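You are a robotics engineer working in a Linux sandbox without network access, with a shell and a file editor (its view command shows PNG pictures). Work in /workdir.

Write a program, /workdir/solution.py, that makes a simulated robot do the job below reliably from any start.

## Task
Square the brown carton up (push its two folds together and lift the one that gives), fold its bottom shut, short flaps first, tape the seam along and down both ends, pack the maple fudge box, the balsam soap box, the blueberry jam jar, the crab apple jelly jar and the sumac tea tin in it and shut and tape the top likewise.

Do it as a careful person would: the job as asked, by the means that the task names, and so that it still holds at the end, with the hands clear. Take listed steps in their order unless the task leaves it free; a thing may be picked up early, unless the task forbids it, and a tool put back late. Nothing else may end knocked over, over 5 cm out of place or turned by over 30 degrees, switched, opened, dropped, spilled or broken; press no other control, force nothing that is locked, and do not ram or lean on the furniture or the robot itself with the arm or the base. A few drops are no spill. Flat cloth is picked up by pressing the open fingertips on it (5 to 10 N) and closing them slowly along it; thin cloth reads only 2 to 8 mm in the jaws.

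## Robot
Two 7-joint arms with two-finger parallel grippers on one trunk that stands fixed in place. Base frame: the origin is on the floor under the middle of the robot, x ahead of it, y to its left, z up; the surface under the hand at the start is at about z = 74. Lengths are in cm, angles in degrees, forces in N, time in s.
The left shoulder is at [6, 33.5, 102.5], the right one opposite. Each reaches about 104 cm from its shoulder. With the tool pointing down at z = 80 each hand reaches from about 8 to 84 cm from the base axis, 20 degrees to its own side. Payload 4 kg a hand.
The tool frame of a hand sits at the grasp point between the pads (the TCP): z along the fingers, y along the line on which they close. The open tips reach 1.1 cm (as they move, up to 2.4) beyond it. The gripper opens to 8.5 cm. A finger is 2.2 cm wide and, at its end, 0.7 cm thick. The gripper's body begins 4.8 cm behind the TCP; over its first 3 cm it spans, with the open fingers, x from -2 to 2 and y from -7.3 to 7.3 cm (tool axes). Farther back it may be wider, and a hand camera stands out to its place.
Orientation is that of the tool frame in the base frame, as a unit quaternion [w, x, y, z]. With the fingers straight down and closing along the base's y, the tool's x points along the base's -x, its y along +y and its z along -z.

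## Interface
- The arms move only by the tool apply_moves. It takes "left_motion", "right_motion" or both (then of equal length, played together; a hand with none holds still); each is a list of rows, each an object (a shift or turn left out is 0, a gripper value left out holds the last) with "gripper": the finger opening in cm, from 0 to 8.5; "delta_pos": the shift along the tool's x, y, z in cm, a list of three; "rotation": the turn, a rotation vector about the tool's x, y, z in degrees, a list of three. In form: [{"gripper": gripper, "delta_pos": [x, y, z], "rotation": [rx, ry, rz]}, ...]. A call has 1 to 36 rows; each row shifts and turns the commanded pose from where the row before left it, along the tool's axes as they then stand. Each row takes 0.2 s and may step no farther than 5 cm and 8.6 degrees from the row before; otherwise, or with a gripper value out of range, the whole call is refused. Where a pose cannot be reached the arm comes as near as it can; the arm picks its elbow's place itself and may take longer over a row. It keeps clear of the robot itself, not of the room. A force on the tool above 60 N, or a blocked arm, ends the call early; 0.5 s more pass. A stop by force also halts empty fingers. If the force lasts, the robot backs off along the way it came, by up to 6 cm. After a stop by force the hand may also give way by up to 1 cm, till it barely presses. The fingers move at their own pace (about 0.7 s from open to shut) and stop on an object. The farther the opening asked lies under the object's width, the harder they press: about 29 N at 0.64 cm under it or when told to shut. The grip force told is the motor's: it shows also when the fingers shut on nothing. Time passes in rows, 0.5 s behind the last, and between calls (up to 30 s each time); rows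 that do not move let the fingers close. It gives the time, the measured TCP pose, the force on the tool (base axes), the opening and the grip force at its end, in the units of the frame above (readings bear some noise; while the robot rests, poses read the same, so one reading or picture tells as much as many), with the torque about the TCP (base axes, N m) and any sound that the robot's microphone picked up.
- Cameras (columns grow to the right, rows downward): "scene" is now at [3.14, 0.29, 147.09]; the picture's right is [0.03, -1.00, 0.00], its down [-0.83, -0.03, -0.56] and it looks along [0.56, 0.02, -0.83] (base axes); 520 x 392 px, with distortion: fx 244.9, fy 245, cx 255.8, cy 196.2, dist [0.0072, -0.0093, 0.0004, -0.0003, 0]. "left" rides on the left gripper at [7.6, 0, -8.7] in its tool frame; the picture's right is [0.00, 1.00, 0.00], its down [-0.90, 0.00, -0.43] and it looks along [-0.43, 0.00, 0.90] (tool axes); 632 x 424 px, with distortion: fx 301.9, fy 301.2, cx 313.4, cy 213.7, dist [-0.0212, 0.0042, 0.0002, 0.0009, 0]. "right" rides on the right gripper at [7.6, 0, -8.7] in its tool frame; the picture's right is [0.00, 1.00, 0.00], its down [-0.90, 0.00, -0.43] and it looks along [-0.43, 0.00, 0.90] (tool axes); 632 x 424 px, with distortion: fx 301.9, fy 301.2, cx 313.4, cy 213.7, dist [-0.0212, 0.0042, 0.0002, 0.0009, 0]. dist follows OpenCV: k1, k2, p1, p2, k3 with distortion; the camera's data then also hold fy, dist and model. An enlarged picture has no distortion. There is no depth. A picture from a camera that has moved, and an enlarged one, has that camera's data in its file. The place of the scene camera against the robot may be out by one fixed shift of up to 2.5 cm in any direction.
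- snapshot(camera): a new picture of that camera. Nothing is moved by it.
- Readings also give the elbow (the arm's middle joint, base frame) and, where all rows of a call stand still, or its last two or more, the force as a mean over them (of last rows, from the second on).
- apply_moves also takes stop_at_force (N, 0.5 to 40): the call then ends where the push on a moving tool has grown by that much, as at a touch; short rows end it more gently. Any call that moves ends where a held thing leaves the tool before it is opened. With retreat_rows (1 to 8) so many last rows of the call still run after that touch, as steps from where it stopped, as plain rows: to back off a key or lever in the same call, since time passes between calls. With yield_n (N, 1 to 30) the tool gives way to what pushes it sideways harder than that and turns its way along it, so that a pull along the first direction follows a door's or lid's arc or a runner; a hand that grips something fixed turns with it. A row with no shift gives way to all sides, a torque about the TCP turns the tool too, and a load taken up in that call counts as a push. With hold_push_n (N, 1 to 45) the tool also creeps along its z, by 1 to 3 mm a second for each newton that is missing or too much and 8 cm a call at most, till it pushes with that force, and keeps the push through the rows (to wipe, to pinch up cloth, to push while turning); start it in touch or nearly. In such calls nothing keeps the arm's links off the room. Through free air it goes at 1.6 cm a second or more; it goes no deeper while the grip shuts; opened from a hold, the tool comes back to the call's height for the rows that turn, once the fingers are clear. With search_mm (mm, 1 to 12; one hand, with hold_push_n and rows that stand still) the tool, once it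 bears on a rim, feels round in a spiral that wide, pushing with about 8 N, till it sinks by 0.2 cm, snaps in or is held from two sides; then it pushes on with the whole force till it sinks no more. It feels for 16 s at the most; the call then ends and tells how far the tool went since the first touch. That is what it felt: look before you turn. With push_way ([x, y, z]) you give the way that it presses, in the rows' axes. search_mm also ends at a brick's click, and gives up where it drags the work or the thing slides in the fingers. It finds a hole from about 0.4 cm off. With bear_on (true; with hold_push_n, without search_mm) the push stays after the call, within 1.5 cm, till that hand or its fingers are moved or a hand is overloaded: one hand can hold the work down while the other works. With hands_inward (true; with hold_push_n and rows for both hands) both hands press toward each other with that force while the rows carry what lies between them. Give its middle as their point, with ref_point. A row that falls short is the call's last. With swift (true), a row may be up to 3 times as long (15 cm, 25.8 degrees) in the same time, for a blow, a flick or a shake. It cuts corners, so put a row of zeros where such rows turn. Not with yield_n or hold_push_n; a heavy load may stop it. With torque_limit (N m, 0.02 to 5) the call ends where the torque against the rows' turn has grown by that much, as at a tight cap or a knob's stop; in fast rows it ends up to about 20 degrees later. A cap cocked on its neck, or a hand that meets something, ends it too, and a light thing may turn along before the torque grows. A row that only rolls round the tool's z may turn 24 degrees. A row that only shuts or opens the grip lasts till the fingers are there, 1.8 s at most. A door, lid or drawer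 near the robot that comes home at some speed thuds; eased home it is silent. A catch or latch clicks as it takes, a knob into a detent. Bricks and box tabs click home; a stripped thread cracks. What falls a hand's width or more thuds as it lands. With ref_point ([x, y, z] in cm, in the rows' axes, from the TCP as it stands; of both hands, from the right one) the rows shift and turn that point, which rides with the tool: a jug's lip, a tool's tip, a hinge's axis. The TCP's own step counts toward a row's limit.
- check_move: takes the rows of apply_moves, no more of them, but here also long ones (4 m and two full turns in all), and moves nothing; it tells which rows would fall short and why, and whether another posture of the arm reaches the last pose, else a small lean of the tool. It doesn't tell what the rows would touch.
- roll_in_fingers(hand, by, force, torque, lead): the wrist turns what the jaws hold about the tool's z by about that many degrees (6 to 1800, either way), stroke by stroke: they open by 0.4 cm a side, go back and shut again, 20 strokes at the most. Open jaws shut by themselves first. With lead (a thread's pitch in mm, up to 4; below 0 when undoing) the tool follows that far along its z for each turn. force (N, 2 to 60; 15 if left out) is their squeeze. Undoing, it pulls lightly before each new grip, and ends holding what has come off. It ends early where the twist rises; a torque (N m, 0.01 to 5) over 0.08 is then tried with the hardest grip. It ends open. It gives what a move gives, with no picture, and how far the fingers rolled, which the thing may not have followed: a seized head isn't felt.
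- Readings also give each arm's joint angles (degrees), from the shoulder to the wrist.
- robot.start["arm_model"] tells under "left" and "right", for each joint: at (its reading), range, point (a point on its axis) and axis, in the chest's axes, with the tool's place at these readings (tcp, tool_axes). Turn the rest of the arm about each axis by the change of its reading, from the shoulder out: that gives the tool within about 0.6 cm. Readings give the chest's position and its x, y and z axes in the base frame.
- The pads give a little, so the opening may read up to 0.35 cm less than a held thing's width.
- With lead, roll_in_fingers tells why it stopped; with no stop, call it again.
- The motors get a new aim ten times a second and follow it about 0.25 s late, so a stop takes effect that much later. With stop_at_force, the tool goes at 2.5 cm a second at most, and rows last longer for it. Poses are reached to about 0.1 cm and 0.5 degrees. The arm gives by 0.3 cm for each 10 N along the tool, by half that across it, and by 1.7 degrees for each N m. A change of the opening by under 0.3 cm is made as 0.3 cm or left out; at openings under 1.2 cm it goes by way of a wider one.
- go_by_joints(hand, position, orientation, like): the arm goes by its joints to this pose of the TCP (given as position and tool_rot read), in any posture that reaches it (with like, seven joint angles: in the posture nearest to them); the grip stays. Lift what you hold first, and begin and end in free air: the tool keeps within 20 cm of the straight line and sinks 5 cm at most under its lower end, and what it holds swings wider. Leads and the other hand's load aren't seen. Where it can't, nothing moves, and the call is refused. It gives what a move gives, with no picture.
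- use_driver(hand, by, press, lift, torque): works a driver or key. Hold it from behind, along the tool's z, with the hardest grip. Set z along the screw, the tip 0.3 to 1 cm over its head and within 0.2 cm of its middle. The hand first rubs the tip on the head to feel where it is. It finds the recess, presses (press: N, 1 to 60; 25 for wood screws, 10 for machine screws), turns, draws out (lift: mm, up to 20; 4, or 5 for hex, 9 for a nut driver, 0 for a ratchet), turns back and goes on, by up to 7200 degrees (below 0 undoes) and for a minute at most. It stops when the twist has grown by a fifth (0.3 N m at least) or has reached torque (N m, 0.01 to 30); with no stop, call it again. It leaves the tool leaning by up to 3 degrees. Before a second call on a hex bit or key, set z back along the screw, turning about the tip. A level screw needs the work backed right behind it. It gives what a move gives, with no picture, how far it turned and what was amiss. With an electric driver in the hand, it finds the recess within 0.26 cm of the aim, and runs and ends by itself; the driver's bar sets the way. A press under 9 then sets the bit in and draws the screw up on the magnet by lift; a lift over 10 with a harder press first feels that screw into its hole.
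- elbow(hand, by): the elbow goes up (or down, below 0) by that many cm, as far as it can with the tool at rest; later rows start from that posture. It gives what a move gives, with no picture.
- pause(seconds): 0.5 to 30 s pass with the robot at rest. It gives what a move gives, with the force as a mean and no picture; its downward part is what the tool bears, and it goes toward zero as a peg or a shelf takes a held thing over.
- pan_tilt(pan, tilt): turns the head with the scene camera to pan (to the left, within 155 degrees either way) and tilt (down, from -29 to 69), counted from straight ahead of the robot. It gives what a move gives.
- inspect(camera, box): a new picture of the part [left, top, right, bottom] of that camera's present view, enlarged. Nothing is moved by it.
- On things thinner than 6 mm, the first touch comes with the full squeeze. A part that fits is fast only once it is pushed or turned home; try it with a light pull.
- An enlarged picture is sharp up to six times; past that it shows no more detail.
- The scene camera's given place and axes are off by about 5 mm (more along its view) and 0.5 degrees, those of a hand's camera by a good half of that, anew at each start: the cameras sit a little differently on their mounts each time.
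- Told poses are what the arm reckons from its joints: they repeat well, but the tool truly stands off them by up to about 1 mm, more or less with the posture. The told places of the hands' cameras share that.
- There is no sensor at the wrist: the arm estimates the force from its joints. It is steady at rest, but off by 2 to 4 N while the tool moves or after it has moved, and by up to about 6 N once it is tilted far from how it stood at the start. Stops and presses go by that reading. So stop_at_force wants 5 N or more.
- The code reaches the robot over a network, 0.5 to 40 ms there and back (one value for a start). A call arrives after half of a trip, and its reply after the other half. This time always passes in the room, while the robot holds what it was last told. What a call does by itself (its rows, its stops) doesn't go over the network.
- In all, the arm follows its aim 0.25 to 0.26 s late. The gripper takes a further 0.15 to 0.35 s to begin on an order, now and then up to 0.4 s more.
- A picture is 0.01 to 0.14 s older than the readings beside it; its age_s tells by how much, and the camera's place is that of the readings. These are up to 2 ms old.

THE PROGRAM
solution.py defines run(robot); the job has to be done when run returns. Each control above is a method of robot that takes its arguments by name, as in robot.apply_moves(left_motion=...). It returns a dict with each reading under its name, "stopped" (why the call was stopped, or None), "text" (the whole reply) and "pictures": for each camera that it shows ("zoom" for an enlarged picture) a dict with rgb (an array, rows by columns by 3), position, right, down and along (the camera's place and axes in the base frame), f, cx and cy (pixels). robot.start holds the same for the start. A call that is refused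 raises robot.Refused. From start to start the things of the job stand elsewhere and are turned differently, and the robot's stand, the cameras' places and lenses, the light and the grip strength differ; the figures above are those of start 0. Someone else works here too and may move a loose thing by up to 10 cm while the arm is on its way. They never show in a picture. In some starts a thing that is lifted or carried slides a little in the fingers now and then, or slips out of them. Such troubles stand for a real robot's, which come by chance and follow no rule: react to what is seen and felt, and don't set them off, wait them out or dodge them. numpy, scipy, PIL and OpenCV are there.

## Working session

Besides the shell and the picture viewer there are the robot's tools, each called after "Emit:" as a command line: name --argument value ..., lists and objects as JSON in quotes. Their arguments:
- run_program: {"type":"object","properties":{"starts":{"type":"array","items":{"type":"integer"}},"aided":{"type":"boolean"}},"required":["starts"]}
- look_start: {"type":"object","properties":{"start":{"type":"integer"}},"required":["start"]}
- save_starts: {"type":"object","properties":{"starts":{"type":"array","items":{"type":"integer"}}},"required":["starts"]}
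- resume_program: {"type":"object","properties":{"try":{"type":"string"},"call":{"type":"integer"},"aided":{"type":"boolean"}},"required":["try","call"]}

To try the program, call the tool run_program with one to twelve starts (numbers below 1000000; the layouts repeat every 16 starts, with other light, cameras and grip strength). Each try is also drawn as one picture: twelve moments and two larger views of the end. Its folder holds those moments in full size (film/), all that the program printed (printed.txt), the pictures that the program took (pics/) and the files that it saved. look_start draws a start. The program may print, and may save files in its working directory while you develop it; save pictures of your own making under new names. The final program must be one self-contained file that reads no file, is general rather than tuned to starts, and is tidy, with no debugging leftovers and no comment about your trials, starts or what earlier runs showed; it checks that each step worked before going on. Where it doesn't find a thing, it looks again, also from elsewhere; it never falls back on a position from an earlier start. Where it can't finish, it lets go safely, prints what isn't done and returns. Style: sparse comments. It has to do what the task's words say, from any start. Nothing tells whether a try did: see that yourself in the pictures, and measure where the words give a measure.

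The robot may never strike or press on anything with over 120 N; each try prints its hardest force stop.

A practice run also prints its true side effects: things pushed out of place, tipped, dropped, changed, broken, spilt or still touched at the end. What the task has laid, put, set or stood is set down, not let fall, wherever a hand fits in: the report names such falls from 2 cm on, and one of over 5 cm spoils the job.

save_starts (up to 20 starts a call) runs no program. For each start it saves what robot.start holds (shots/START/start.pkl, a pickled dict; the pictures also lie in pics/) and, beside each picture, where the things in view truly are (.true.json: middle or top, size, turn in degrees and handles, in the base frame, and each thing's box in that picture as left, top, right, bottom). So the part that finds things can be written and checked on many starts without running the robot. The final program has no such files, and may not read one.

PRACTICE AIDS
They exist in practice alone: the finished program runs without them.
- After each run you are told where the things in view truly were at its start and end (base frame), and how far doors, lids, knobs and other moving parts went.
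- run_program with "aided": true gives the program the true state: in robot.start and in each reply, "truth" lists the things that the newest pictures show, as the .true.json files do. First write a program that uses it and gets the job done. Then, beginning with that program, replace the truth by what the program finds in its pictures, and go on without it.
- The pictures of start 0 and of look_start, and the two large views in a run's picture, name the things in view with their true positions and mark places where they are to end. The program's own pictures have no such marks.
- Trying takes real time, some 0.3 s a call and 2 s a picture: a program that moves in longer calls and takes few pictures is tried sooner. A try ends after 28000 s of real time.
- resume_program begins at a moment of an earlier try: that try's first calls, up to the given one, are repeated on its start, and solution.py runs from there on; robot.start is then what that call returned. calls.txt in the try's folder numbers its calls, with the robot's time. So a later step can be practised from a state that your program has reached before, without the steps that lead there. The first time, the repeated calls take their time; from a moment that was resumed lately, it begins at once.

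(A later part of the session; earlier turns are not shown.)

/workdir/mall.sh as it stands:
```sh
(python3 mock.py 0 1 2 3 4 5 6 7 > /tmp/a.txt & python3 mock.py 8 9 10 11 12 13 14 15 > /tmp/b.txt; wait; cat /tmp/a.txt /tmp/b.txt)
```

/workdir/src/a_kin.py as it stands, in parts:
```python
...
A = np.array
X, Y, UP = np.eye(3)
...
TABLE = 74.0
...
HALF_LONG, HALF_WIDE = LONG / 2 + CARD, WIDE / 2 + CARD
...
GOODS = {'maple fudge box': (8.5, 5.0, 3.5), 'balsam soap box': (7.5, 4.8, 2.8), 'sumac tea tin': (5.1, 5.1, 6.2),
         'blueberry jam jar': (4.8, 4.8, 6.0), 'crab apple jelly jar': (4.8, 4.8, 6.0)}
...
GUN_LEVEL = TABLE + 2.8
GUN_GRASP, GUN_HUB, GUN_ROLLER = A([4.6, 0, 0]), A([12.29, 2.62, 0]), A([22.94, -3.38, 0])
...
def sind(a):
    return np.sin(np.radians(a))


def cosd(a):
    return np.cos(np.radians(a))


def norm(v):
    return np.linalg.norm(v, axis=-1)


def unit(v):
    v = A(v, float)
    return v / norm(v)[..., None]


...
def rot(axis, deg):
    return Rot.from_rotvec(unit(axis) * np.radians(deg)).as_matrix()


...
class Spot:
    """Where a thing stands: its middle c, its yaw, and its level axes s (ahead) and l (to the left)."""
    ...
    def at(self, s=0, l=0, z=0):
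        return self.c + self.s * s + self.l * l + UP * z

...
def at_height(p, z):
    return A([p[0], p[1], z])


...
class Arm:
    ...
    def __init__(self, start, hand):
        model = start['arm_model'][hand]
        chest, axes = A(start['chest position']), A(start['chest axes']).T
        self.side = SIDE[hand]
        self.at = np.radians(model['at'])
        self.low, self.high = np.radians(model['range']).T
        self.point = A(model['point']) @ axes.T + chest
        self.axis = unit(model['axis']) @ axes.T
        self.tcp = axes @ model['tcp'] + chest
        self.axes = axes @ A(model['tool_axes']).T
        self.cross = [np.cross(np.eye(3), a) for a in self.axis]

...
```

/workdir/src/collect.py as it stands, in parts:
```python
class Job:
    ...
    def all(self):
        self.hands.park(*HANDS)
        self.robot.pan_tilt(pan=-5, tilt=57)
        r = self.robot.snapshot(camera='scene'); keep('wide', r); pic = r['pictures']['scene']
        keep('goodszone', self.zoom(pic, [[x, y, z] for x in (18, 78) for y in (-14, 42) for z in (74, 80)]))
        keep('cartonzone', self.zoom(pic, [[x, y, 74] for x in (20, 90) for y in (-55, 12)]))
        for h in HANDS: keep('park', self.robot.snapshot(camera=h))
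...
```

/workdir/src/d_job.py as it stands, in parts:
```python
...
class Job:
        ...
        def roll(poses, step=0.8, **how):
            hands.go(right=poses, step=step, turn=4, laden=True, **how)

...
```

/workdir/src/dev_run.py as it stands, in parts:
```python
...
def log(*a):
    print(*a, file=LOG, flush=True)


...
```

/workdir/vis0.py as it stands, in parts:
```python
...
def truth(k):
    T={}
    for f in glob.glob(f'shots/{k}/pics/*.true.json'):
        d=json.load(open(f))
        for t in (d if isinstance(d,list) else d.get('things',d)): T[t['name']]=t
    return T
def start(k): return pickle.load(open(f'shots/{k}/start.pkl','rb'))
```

```bash
cd /workdir; ls -ld --time-style=full-iso runs/04[4-9]* runs/05* | awk '{print $7,$9}'; cat runs/044*/log.txt | cut -c1-150
```

```text
07:09:10.872877269 runs/044_start16
07:07:55.852880474 runs/044_start17
07:09:21.652876808 runs/044_start18
07:07:55.416880492 runs/044_start19
07:08:41.268878533 runs/044_start20
07:07:58.792880348 runs/044_start21
07:08:36.212878749 runs/044_start22
07:08:45.308878361 runs/044_start23
07:07:59.360880324 runs/044_start24
07:08:41.884878507 runs/044_start25
07:09:21.076876833 runs/044_start26
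07:09:22.784876760 runs/044_start27
=== step 0 all after call 0
1 t2 all:447 go_b l[39.5,30.7,102.0] F[0,0,1] g8.5/0   
2 t5 all:447 go_b l[34.0,45.0,103.0] F[2,0,0] g8.5/0   
3 t6 all:447 appl r[34.0,-45.0,103.0] F[0,1,0] g8.5/0   
4 t8 all:448 pan_    [59.2, -20.5, 74.2] -68/0 bbf=0 fbf=0 lbf=0
5 t0 all:449 snap    [59.2, -20.5, 74.2] -68/0 bbf=0 fbf=0 lbf=0
6 t0 zoom:445 insp    [59.2, -20.5, 74.2] -68/0 bbf=0 fbf=0 lbf=0
7 t0 zoom:445 insp    [59.2, -20.5, 74.2] -68/0 bbf=0 fbf=0 lbf=0
8 t0 all:452 snap    [59.2, -20.5, 74.2] -68/0 bbf=0 fbf=0 lbf=0
9 t0 all:452 snap    [59.2, -20.5, 74.2] -68/0 bbf=0 fbf=0 lbf=0 rbf=-0
=== step 0 all after call 0
1 t2 all:447 go_b l[51.0,21.8,103.0] F[-1,0,1] g8.5/0   
2 t5 all:447 go_b l[43.2,34.7,101.8] F[-2,1,0] g8.5/0   
3 t7 all:447 go_b l[34.0,45.1,103.0] F[-3,0,2] g8.5/0   
4 t8 all:447 appl r[34.0,-45.0,103.0] F[0,-1,0] g8.5/0   
5 t9 all:448 pan_    [37.0, -24.5, 74.2] -90/0 bbf=0 btf=0 fbf=0 ftf=0 lbf=0 ltf=0 lw=2
6 t0 all:449 snap    [37.0, -24.5, 74.2] -90/0 bbf=0 btf=0 fbf=0 ftf=0 lbf=0 ltf=0 lw=2
7 t0 zoom:445 insp    [37.0, -24.5, 74.2] -90/0 bbf=0 btf=0 fbf=0 ftf=0 lbf=0 ltf=0 lw=2
8 t0 zoom:445 insp    [37.0, -24.5, 74.2] -90/0 bbf=0 btf=0 fbf=0 ftf=0 lbf=0 ltf=0 lw=2
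9 t0 all:452 snap    [37.0, -24.5, 74.2] -90/0 bbf=0 btf=0 fbf=0 ftf=0 lbf=0 ltf=0 lw=2
10 t0 all:452 snap    [37.0, -24.5, 74.2] -90/0 bbf=0 btf=0 fbf=0 ftf=0 lbf=0 ltf=0 lw=2
=== step 0 all after call 0
1 t3 all:447 go_b l[34.0,45.0,103.0] F[0,0,-1] g8.5/0   
2 t5 all:447 go_b r[43.2,-30.6,98.5] F[2,1,1] g8.5/0   
3 t8 all:447 go_b r[34.0,-45.0,103.0] F[1,1,0] g8.5/0   
4 t9 all:448 pan_    [52.0, -4.5, 74.2] -90/0 bbf=0
5 t0 all:449 snap    [52.0, -4.5, 74.2] -90/0 bbf=0
6 t0 zoom:445 insp    [52.0, -4.5, 74.2] -90/0 bbf=0
7 t0 zoom:445 insp    [52.0, -4.5, 74.2] -90/0 bbf=0
8 t0 all:452 snap    [52.0, -4.5, 74.2] -90/0 bbf=0
9 t0 all:452 snap    [52.0, -4.5, 74.2] -90/0 bbf=0 rbf=-0 rtf=-0
=== step 0 all after call 0
1 t2 all:447 appl l[34.1,45.0,103.0] F[0,-1,1] g8.5/0   
2 t5 all:447 go_b r[40.2,-29.4,101.4] F[-1,2,0] g8.5/0   
3 t8 all:447 go_b r[34.0,-45.0,103.0] F[0,1,0] g8.5/0   
4 t9 all:448 pan_    [42.2, -8.8, 74.2] -82/0 bbf=0 btf=0
5 t0 all:449 snap    [42.2, -8.8, 74.2] -82/0 bbf=0 btf=0
6 t0 zoom:445 insp    [42.2, -8.8, 74.2] -82/0 bbf=0 btf=0
7 t0 zoom:445 insp    [42.2, -8.8, 74.2] -82/0 bbf=0 btf=0
8 t0 all:452 snap    [42.2, -8.8, 74.2] -82/0 bbf=0 btf=0
9 t0 all:452 snap    [42.2, -8.8, 74.2] -82/0 bbf=0 btf=0 rbf=-0
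=== step 0 all after call 0
1 t3 all:447 go_b l[45.1,28.1,98.2] F[0,-2,1] g8.5/0   
2 t6 all:447 go_b l[34.0,45.0,103.0] F[1,-1,-1] g8.5/0   
3 t8 all:447 go_b r[34.0,-45.0,103.0] F[1,0,0] g8.5/0   
4 t9 all:448 pan_    [38.1, -19.8, 74.2] -96/0 bbf=0 btf=0 fbf=0 ftf=0 lbf=0 ltf=0 lw=2
5 t0 all:449 snap    [38.1, -19.8, 74.2] -96/0 bbf=0 btf=0 fbf=0 ftf=0 lbf=0 ltf=0 lw=2
6 t0 zoom:445 insp    [38.1, -19.8, 74.2] -96/0 bbf=0 btf=0 fbf=0 ftf=0 lbf=0 ltf=0 lw=2
7 t0 zoom:445 insp    [38.1, -19.8, 74.2] -96/0 bbf=0 btf=0 fbf=0 ftf=0 lbf=0 ltf=0 lw=2
8 t0 all:452 snap    [38.1, -19.8, 74.2] -96/0 bbf=0 btf=0 fbf=0 ftf=0 lbf=0 ltf=0 lw=2
9 t0 all:452 snap    [38.1, -19.8, 74.2] -96/0 bbf=0 btf=0 fbf=0 ftf=0 lbf=0 ltf=0 lw=2
=== step 0 all after call 0
1 t2 all:447 go_b l[41.0,34.2,101.4] F[1,-1,0] g8.5/0   
2 t5 all:447 go_b l[34.0,45.0,103.0] F[0,-1,0] g8.5/0   
3 t7 all:447 go_b r[43.1,-31.8,99.8] F[1,0,-1] g8.5/0   
4 t9 all:447 go_b r[34.1,-45.0,103.0] F[1,0,-1] g8.5/0   
5 t10 all:448 pan_    [41.7, -10.0, 74.2] -83/0 bbf=0 btf=0 fbf=0
6 t0 all:449 snap    [41.7, -10.0, 74.2] -83/0 bbf=0 btf=0 fbf=0
7 t0 zoom:445 insp    [41.7, -10.0, 74.2] -83/0 bbf=0 btf=0 fbf=0
8 t0 zoom:445 insp    [41.7, -10.0, 74.2] -83/0 bbf=0 btf=0 fbf=0
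9 t0 all:452 snap    [41.7, -10.0, 74.2] -83/0 bbf=0 btf=0 fbf=0
10 t0 all:452 snap    [41.7, -10.0, 74.2] -83/0 bbf=0 btf=0 fbf=0 rbf=-0
=== step 0 all after call 0
1 t2 all:447 appl l[34.0,44.9,103.0] F[2,1,-1] g8.5/0   
2 t5 all:447 go_b r[40.6,-29.2,101.6] F[-1,2,0] g8.5/0   
3 t7 all:447 go_b r[33.9,-45.0,103.0] F[0,0,0] g8.5/0   
4 t8 all:448 pan_    [52.0, -3.5, 74.2] -109/0 bbf=0 btf=0
5 t0 all:449 snap    [52.0, -3.5, 74.2] -109/0 bbf=0 btf=0
6 t0 zoom:445 insp    [52.0, -3.5, 74.2] -109/0 bbf=0 btf=0
7 t0 zoom:445 insp    [52.0, -3.5, 74.2] -109/0 bbf=0 btf=0
8 t0 all:452 snap    [52.0, -3.5, 74.2] -109/0 bbf=0 btf=0
9 t0 all:452 snap    [52.0, -3.5, 74.2] -109/0 bbf=0 btf=0 rbf=-0 rtf=-0
=== step 0 all after call 0
1 t3 all:447 go_b l[39.3,34.7,100.6] F[-1,0,0] g8.5/0   
2 t6 all:447 go_b l[34.0,45.0,103.0] F[0,-2,0] g8.5/0   
3 t8 all:447 go_b r[42.9,-32.3,100.5] F[0,1,0] g8.5/0   
4 t10 all:447 go_b r[34.0,-45.0,103.0] F[-1,1,0] g8.5/0   
5 t11 all:448 pan_    [42.0, -9.5, 74.2] -90/0 bbf=0 btf=0
6 t0 all:449 snap    [42.0, -9.5, 74.2] -90/0 bbf=0 btf=0
7 t0 zoom:445 insp    [42.0, -9.5, 74.2] -90/0 bbf=0 btf=0
8 t0 zoom:445 insp    [42.0, -9.5, 74.2] -90/0 bbf=0 btf=0
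9 t0 all:452 snap    [42.0, -9.5, 74.2] -90/0 bbf=0 btf=0
10 t0 all:452 snap    [42.0, -9.5, 74.2] -90/0 bbf=0 btf=0 rbf=-0 rtf=-0
=== step 0 all after call 0
1 t3 all:447 go_b l[38.9,30.5,100.8] F[0,0,0] g8.5/0   
2 t5 all:447 go_b l[34.0,45.1,103.0] F[-1,-1,-1] g8.5/0   
3 t7 all:447 go_b r[41.8,-34.2,101.1] F[2,1,1] g8.5/0   
4 t9 all:447 go_b r[34.0,-45.0,103.0] F[2,-1,2] g8.5/0   
5 t10 all:448 pan_    [34.2, -12.2, 74.2] -80/0 bbf=0 btf=0 fbf=0
6 t0 all:449 snap    [34.2, -12.2, 74.2] -80/0 bbf=0 btf=0 fbf=0
7 t0 zoom:445 insp    [34.2, -12.2, 74.2] -80/0 bbf=0 btf=0 fbf=0
8 t0 zoom:445 insp    [34.2, -12.2, 74.2] -80/0 bbf=0 btf=0 fbf=0
9 t0 all:452 snap    [34.2, -12.2, 74.2] -80/0 bbf=0 btf=0 fbf=0
10 t0 all:452 snap    [34.2, -12.2, 74.2] -80/0 bbf=0 btf=0 fbf=0 rbf=-0
=== step 0 all after call 0
1 t2 all:447 go_b l[39.3,36.5,101.6] F[1,1,-1] g8.5/0   
2 t4 all:447 go_b l[34.0,45.0,103.0] F[0,1,0] g8.5/0   
3 t6 all:447 go_b r[39.3,-30.5,101.8] F[1,0,0] g8.5/0   
4 t9 all:447 go_b r[34.0,-45.0,103.0] F[1,1,0] g8.5/0   
5 t10 all:448 pan_    [45.2, -5.9, 74.2] -97/0 bbf=0 btf=0
6 t0 all:449 snap    [45.2, -5.9, 74.2] -97/0 bbf=0 btf=0
7 t0 zoom:445 insp    [45.2, -5.9, 74.2] -97/0 bbf=0 btf=0
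8 t0 zoom:445 insp    [45.2, -5.9, 74.2] -97/0 bbf=0 btf=0
9 t0 all:452 snap    [45.2, -5.9, 74.2] -97/0 bbf=0 btf=0
10 t0 all:452 snap    [45.2, -5.9, 74.2] -97/0 bbf=0 btf=0 rbf=-0 rtf=-0
=== step 0 all after call 0
1 t2 all:447 go_b l[43.6,31.0,99.4] F[-2,0,0] g8.5/0   
2 t5 all:447 go_b l[34.0,45.1,103.0] F[-1,-1,0] g8.5/0   
3 t7 all:447 appl r[34.0,-45.0,103.0] F[2,0,0] g8.5/0   
4 t8 all:448 pan_    [52.0, -19.5, 74.2] -90/0 bbf=0 btf=0 fbf=0 lbf=0 lw=2
5 t0 all:449 snap    [52.0, -19.5, 74.2] -90/0 bbf=0 btf=0 fbf=0 lbf=0 lw=2
6 t0 zoom:445 insp    [52.0, -19.5, 74.2] -90/0 bbf=0 btf=0 fbf=0 lbf=0 lw=2
7 t0 zoom:445 insp    [52.0, -19.5, 74.2] -90/0 bbf=0 btf=0 fbf=0 lbf=0 lw=2
8 t0 all:452 snap    [52.0, -19.5, 74.2] -90/0 bbf=0 btf=0 fbf=0 lbf=0 lw=2
9 t0 all:452 snap    [52.0, -19.5, 74.2] -90/0 bbf=0 btf=0 fbf=0 lbf=0 lw=2
=== step 0 all after call 0
1 t2 all:447 go_b l[34.0,45.0,103.0] F[0,0,1] g8.5/0   
2 t6 all:447 go_b r[41.4,-28.0,101.2] F[0,-1,0] g8.5/0   
3 t8 all:447 go_b r[34.0,-45.1,103.0] F[1,-1,1] g8.5/0   
4 t10 all:448 pan_    [45.2, -2.1, 74.2] -93/0 bbf=0 btf=0
5 t0 all:449 snap    [45.2, -2.1, 74.2] -93/0 bbf=0 btf=0
6 t0 zoom:445 insp    [45.2, -2.1, 74.2] -93/0 bbf=0 btf=0
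7 t0 zoom:445 insp    [45.2, -2.1, 74.2] -93/0 bbf=0 btf=0
8 t0 all:452 snap    [45.2, -2.1, 74.2] -93/0 bbf=0 btf=0
9 t0 all:452 snap    [45.2, -2.1, 74.2] -93/0 bbf=0 btf=0 rbf=-0 rtf=-0ls: cannot access 'runs/05*': No such file or directory
```

```bash
cd /workdir
cat > data.py <<'E'
import pickle,glob,cv2,numpy as np
def load(run):
    out=[]
    with open(sorted(glob.glob(f'runs/{run}/data.pkl'))[-1],'rb') as f:
        while True:
            try: d=pickle.load(f)
            except EOFError: break
            d['pic']['rgb']=cv2.imdecode(np.frombuffer(d['pic'].pop('png'),np.uint8),1)[...,::-1].copy()
            d['T']={t['name']:t for t in d['truth'] or []}
            out.append(d)
    return out
def sheet(ims,cols,scale=1,out='v/m.png'):
    ims=[cv2.resize(i,None,fx=scale,fy=scale,interpolation=cv2.INTER_AREA) for i in ims]
    h=max(i.shape[0] for i in ims);w=max(i.shape[1] for i in ims)
    M=np.zeros((h*((len(ims)+cols-1)//cols),w*cols,3),np.uint8)
    for k,i in enumerate(ims):
        if i.ndim==2: i=np.repeat((np.clip(i,0,1)*255).astype(np.uint8)[...,None],3,2)
        M[k//cols*h:k//cols*h+i.shape[0],k%cols*w:k%cols*w+i.shape[1]]=i
    cv2.imwrite(out,M[...,::-1])
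E
python3 - <<'E'
from data import *
import json
L={};ims=[]
for k in range(16,28):
    D=load(f'044_start{k}'); T={}
    for d in D: T.update(d['T'])
    L[k-16]={n:T[n] for n in ('red tape gun','carton leaflet') if n in T}
    ims.append(D[0]['pic']['rgb'][40:320,40:480])
json.dump(L,open('layouts.json','w')); print({k:(v['carton leaflet']['centre'][:2],v['carton leaflet']['yaw']) if 'carton leaflet' in v else None for k,v in L.items()})
sheet(ims,3)
E
```

```text
{0: None, 1: None, 2: None, 3: None, 4: None, 5: None, 6: None, 7: None, 8: None, 9: None, 10: None, 11: None}
```

View /workdir/v/m.png

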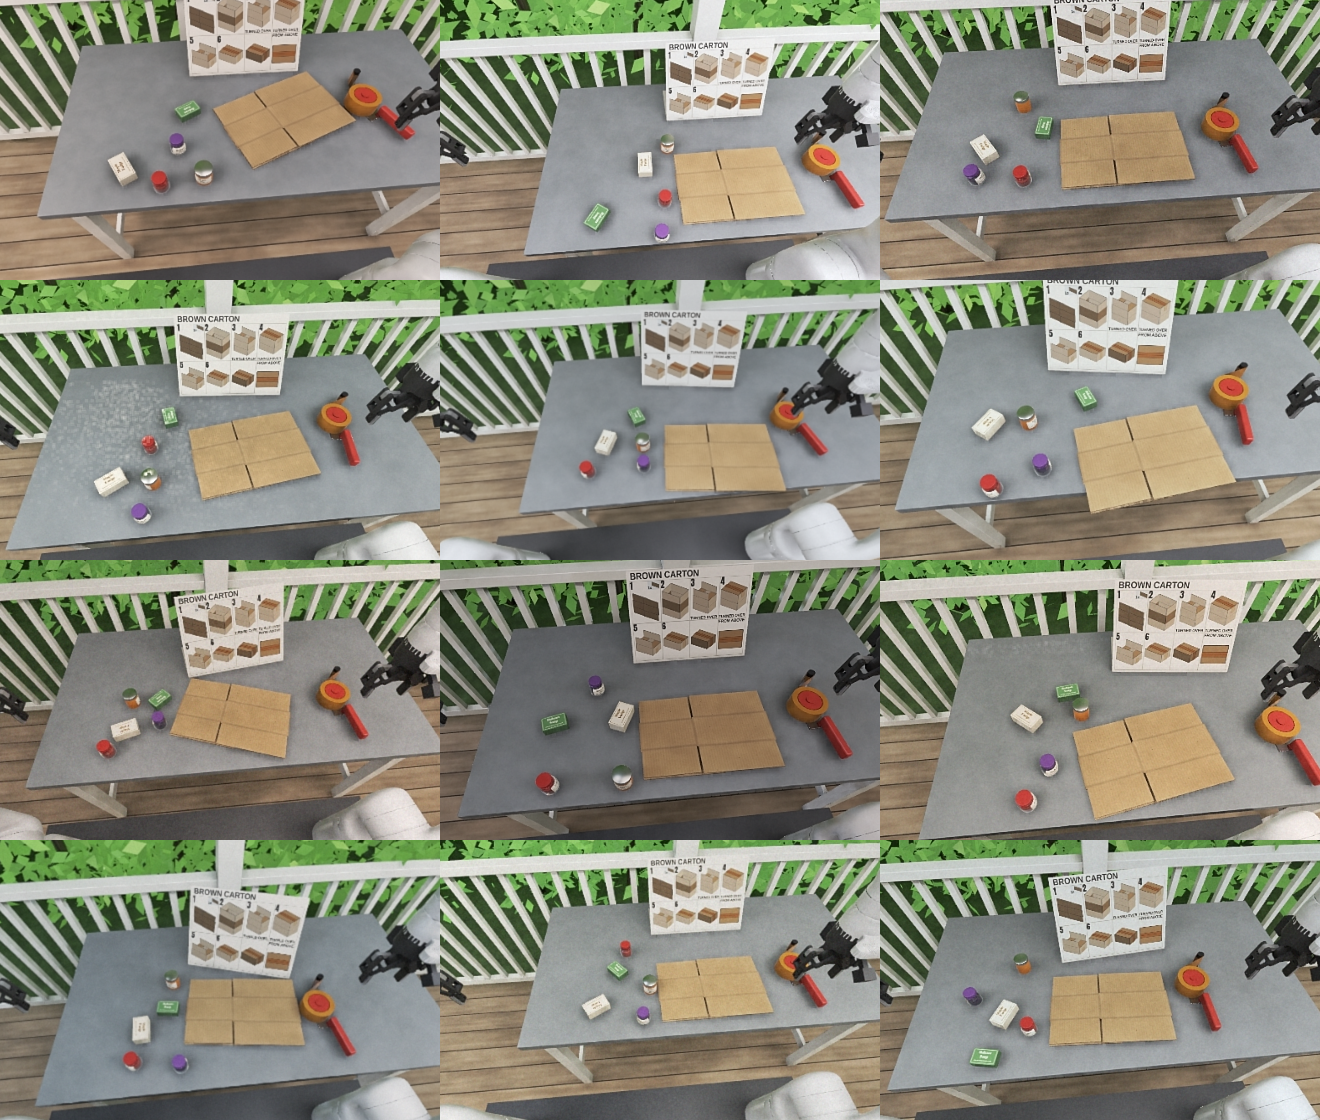

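```bash
cd /workdir
cat > src/c_eyes.py <<'E'


def prism(outline, low, high):
    return A([[x, y, z] for x, y in outline for z in (low, high)])


def oblong(half_s, half_l, s=0.0):
    return [(s + a * half_s, b * half_l) for a in (-1, 1) for b in (-1, 1)]


def circle(radius, centre=(0, 0)):
    return [(centre[0] + radius * cosd(a), centre[1] + radius * sind(a)) for a in range(0, 360, 12)]


def above(value, level, width):
    return np.clip((value - level) / width + 0.5, 0, 1)


# A shape is its tint, the corners of its convex parts of that tint, and further outlines that show as edges.
def good_shape(name):
    length, width, height = GOODS[name]
    tint = ('cream', 'green', 'other', 'purple', 'red')[list(GOODS).index(name)]
    if 'jar' in name:
        return tint, [prism(circle(2.1), height - 1.3, height)], []
    base = circle(width / 2) if length == width else oblong(length / 2, width / 2)
    body, top = prism(base, 0, height), prism(base, height, height)
    return (tint, [top], [body]) if tint == 'cream' else (tint, [body], [top])


def carton_shape(low, high):
    return 'card', [prism(oblong(HALF_LONG - 0.05, HALF_WIDE - 0.05), low, high)], []


FLAT_SHAPE = 'card', [A([[s, l, z] for s in (-13.5, 13.5) for l, z in (
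    (20.5, 0), (20.5, 0.66), (3.5, 1.3), (-3.5, 0), (-20.5, 0.65), (-20.5, 1.3))])], []
GUN_SHAPE = 'red', [prism(oblong(6.35, 1.05), -1.2, 1.2), prism(circle(3.55, GUN_HUB), 2.4, 2.4)], []
LEAFLET_SHAPE = 'other', [A([[s, l, z] for l in (-21, 21) for s, z in ((0, 0), (19.3, 26.5))])], []


class View:
    """A picture with its camera; colours are taken relative to the grey of the table."""

    def __init__(self, picture, shift=0.0):
        self.position = A(picture['position']) + shift
        self.axes = np.column_stack([picture['right'], picture['down'], picture['along']])
        self.focal = A([picture['f'], picture.get('fy', picture['f'])])
        self.centre = A([picture['cx'], picture['cy']])
        self.dist = picture.get('dist') or [0] * 5
        logs = np.log(cv2.GaussianBlur(picture['rgb'].astype(np.float32), (0, 0), 0.8) + 8)
        self.size = A(logs.shape[1::-1])
        pixels = logs[::3, ::3].reshape(-1, 3)
        grey = (np.ptp(pixels, axis=1) < 0.25) & (np.abs(pixels.mean(axis=1) - 4.85) < 0.6)
        self.tone = logs - (np.median(pixels[grey], axis=0) if grey.sum() > 100 else np.float32(5))
        r, g, b = self.tone.transpose(2, 0, 1)
        bright, warm, green = (r + g + b) / 3, r - b, g - (r + b) / 2
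        lit = above(logs.max(axis=2), 3.9, 0.3)
        self.tints = {'card': lit * above(warm, 0.3, 0.3) * above(green, -0.15, 0.1),
                      'red': lit * above(-green, 0.25, 0.3) * above(warm, 0.4, 0.3),
                      'purple': lit * above(-green, 0.25, 0.3) * above(-warm, -0.25, 0.2),
                      'green': lit * above(green, 0.17, 0.2) * above(-warm, -0.35, 0.2),
                      'cream': above(bright + warm, 0.22, 0.2) * above(-np.hypot(warm, 2 * green), -0.4, 0.1),
                      'other': np.maximum(above(np.hypot(warm, 2 * green), 0.14, 0.14), above(bright, 0.17, 0.15)),
                      'table': (np.hypot(warm, 2 * green) < 0.12) * above(-np.abs(bright), -0.3, 0.1)}

    def project(self, p):
        d = (p - self.position) @ self.axes
        x, y = np.moveaxis(d[..., :2] / np.maximum(d[..., 2:], 1), -1, 0)
        k1, k2, p1, p2, _ = self.dist
        rr = np.minimum(x * x + y * y, 3)
        k = 1 + rr * (k1 + rr * k2)
        bent = x * k + 2 * p1 * x * y + p2 * (rr + 2 * x * x), y * k + 2 * p2 * x * y + p1 * (rr + 2 * y * y)
        return (np.stack(bent, axis=-1) * self.focal + self.centre).astype(np.float32)

    def sample(self, image, pixels):
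        return cv2.remap(image, pixels.astype(np.float32), None, cv2.INTER_LINEAR, borderMode=cv2.BORDER_REPLICATE)

    def outline(self, corners, spot, count):
        """Points on the outline of a convex part as seen from here, and its outward normals in the picture."""
        pixels = self.project(spot.c + corners @ rot(UP, spot.yaw).T)
        ring = cv2.convexHull(pixels, returnPoints=False)[:, 0]
        sides = pixels[np.roll(ring, -1)] - pixels[ring]
        ends = np.r_[0, np.cumsum(norm(sides))]
        marks = (np.arange(count) + 0.5) / count * ends[-1]
        side = np.searchsorted(ends, marks) - 1
        part = (marks - ends[side]) / norm(sides)[side]
        points = corners[ring[side]] + (corners[np.roll(ring, -1)[side]] - corners[ring[side]]) * part[:, None]
        return points, unit(sides[side])[:, ::-1] * [1, -1]

    def match(self, shape, spot, shifts, turn, blur):
        """How well the shape's outline parts its tint from the rest, for the spot turned and shifted; up to 1."""
        tint, parts, edges = shape
        spot = Spot(spot.c, spot.yaw + turn)
        apart = max(1.6, blur * self.focal[0] / norm(spot.c - self.position))
        score = 0
        for i, corners in enumerate(parts + edges):
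            points, normals = self.outline(corners, spot, 120 if tint == 'card' else 48)
            pixels = self.project(spot.c + points @ rot(UP, spot.yaw).T + shifts[:, None])
            inner, outer = pixels - normals * apart, pixels + normals * apart
            step = norm(self.sample(self.tone, inner) - self.sample(self.tone, outer))
            step = step / (step + 0.25)
            if i < len(parts):
                inner, outer = self.sample(self.tints[tint], inner), self.sample(self.tints[tint], outer)
                step = 0.7 * (inner - outer) + 0.5 * step * np.maximum(inner, 0.3)
            seen = np.all((pixels > 2) & (pixels < self.size - 3), axis=-1)
            score = score + (step * seen).mean(axis=-1) * (1 if i < len(parts) else 0.5)
        return score / (len(parts) + 0.5 * len(edges))


def fit(views, shape, seeds, reach, swing, allowed=None, depth=0.0):
    """The spot within reach and swing of a seed where the shape matches best, and its score.

    With depth, the shape may also move that far along the line of sight.
    """
    size = max(np.ptp(np.vstack(shape[1]), axis=0)[:2]) / 2
    first = min(max(1.0, size / 8), max(reach, 0.5) / 2)

    def search(spot, step, n, turns, deep):
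        ray = unit(spot.c - views[0].position)
        grid = np.arange(-n, n + 1) * step
        shifts = A([[x, y, 0] for x in grid for y in grid])[:, None] + np.outer(np.unique([-deep, 0, deep]), ray)
        shifts = shifts.reshape(-1, 3)
        scores = A([sum(view.match(shape, spot, shifts, turn, 0.75 * step) for view in views) for turn in turns])
        if allowed:
            scores = scores - 9 * ~allowed(spot.c + shifts)
        i, k = np.unravel_index(np.argmax(scores), scores.shape)
        return scores[i, k], Spot(spot.c + shifts[k], spot.yaw + turns[i])

    turn = min(swing, np.degrees(1.2 * first / size))
    turns = np.arange(-np.ceil(swing / turn), np.ceil(swing / turn) + 1) * turn if swing else [0]
    coarse = sorted((search(seed, first, int(np.ceil(reach / first)), turns, 0) for seed in seeds), key=lambda f: -f[0])
    fine = []
    for _, spot in coarse[:5]:
        for scale in 0.65 ** np.arange(1, 10):
            turns = np.unique(np.arange(-2, 3) * turn * scale)
            score, spot = search(spot, first * scale, 2, turns, depth * scale)
        fine.append((spot, score))
    return max(fine, key=lambda f: f[1])


def tiles(xs, ys, z=TABLE, yaw=0):
    return [Spot([x, y, z], yaw) for x in xs for y in ys]
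E
cat > vt.py <<'E'
import sys,time,vis0
from data import load,sheet
exec(''.join(open('src/'+f).read() for f in ('a_kin.py','c_eyes.py')))
def tspot(T,n):
    t=T[n]
    if n=='brown carton':
        f=Spot(at_height(t['centre'],TABLE),t['yaw']+90); return Spot(f.at(l=-8.5),f.yaw)
    if n=='red tape gun':
        g=Spot(at_height(t['centre'],GUN_LEVEL),t['yaw']); return Spot(g.at(-8.9,-1.67),g.yaw)
    if n=='carton leaflet':
        L=Spot(at_height(t['centre'],TABLE),t['yaw']+90); return Spot(L.at(-9.65),L.yaw)
    return Spot(at_height(t['centre'],TABLE),t['yaw'])
def draw(im,v,shape,spot,col=(255,255,0)):
    for c in shape[1]+shape[2]:
        p,n=v.outline(c,spot,60); px=v.project(spot.c+p@rot(UP,spot.yaw).T)
        for q in px: cv2.circle(im,(int(round(q[0]*8)),int(round(q[1]*8))),5,col,-1,cv2.LINE_AA,3)
E
cat > t.py <<'E'
exec(open('vt.py').read())
rng=np.random.default_rng(0); res={n:[] for n in GOODS}; ims=[]
for k in range(16):
    s=vis0.start(k); T=vis0.truth(k)
    for cam in ('left','right'):
        pic=s['pictures'][cam]; v=View(pic)
        for n in GOODS:
            t=tspot(T,n); px=v.project(t.at(z=3))
            if not(60<px[0]<570 and 40<px[1]<235): continue
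            sh=good_shape(n); box=GOODS[n][0]>GOODS[n][1]
            pr=Spot(t.c+[*rng.uniform(-3,3,2),0],t.yaw+rng.uniform(-15,15)*box)
            t0=time.time(); f,sc=fit([v],sh,[pr],4,20*box)
            res[n].append('%d:%.2f,%.2f,%.0f/%.2f'%(k,*(f.c-t.c)[:2],f.yaw-t.yaw,sc))
            im=pic['rgb'].copy(); draw(im,v,sh,f); x,y=px.astype(int); ims.append(cv2.resize(cv2.copyMakeBorder(im,60,60,60,60,0)[y:y+120,x:x+120],None,fx=1.3,fy=1.3))
for n in res: print(n[:5],*res[n])
print(time.time()-t0); sheet(ims[:32],8)
E
export OMP_NUM_THREADS=1; python3 t.py
```

```text
Traceback (most recent call last):
  File "/workdir/t.py", line 6, in <module>
    pic=s['pictures'][cam]; v=View(pic)
                              ~~~~^^^^^
  File "<string>", line 251, in __init__
ValueError: The truth value of an array with more than one element is ambiguous. Use a.any() or a.all()
```

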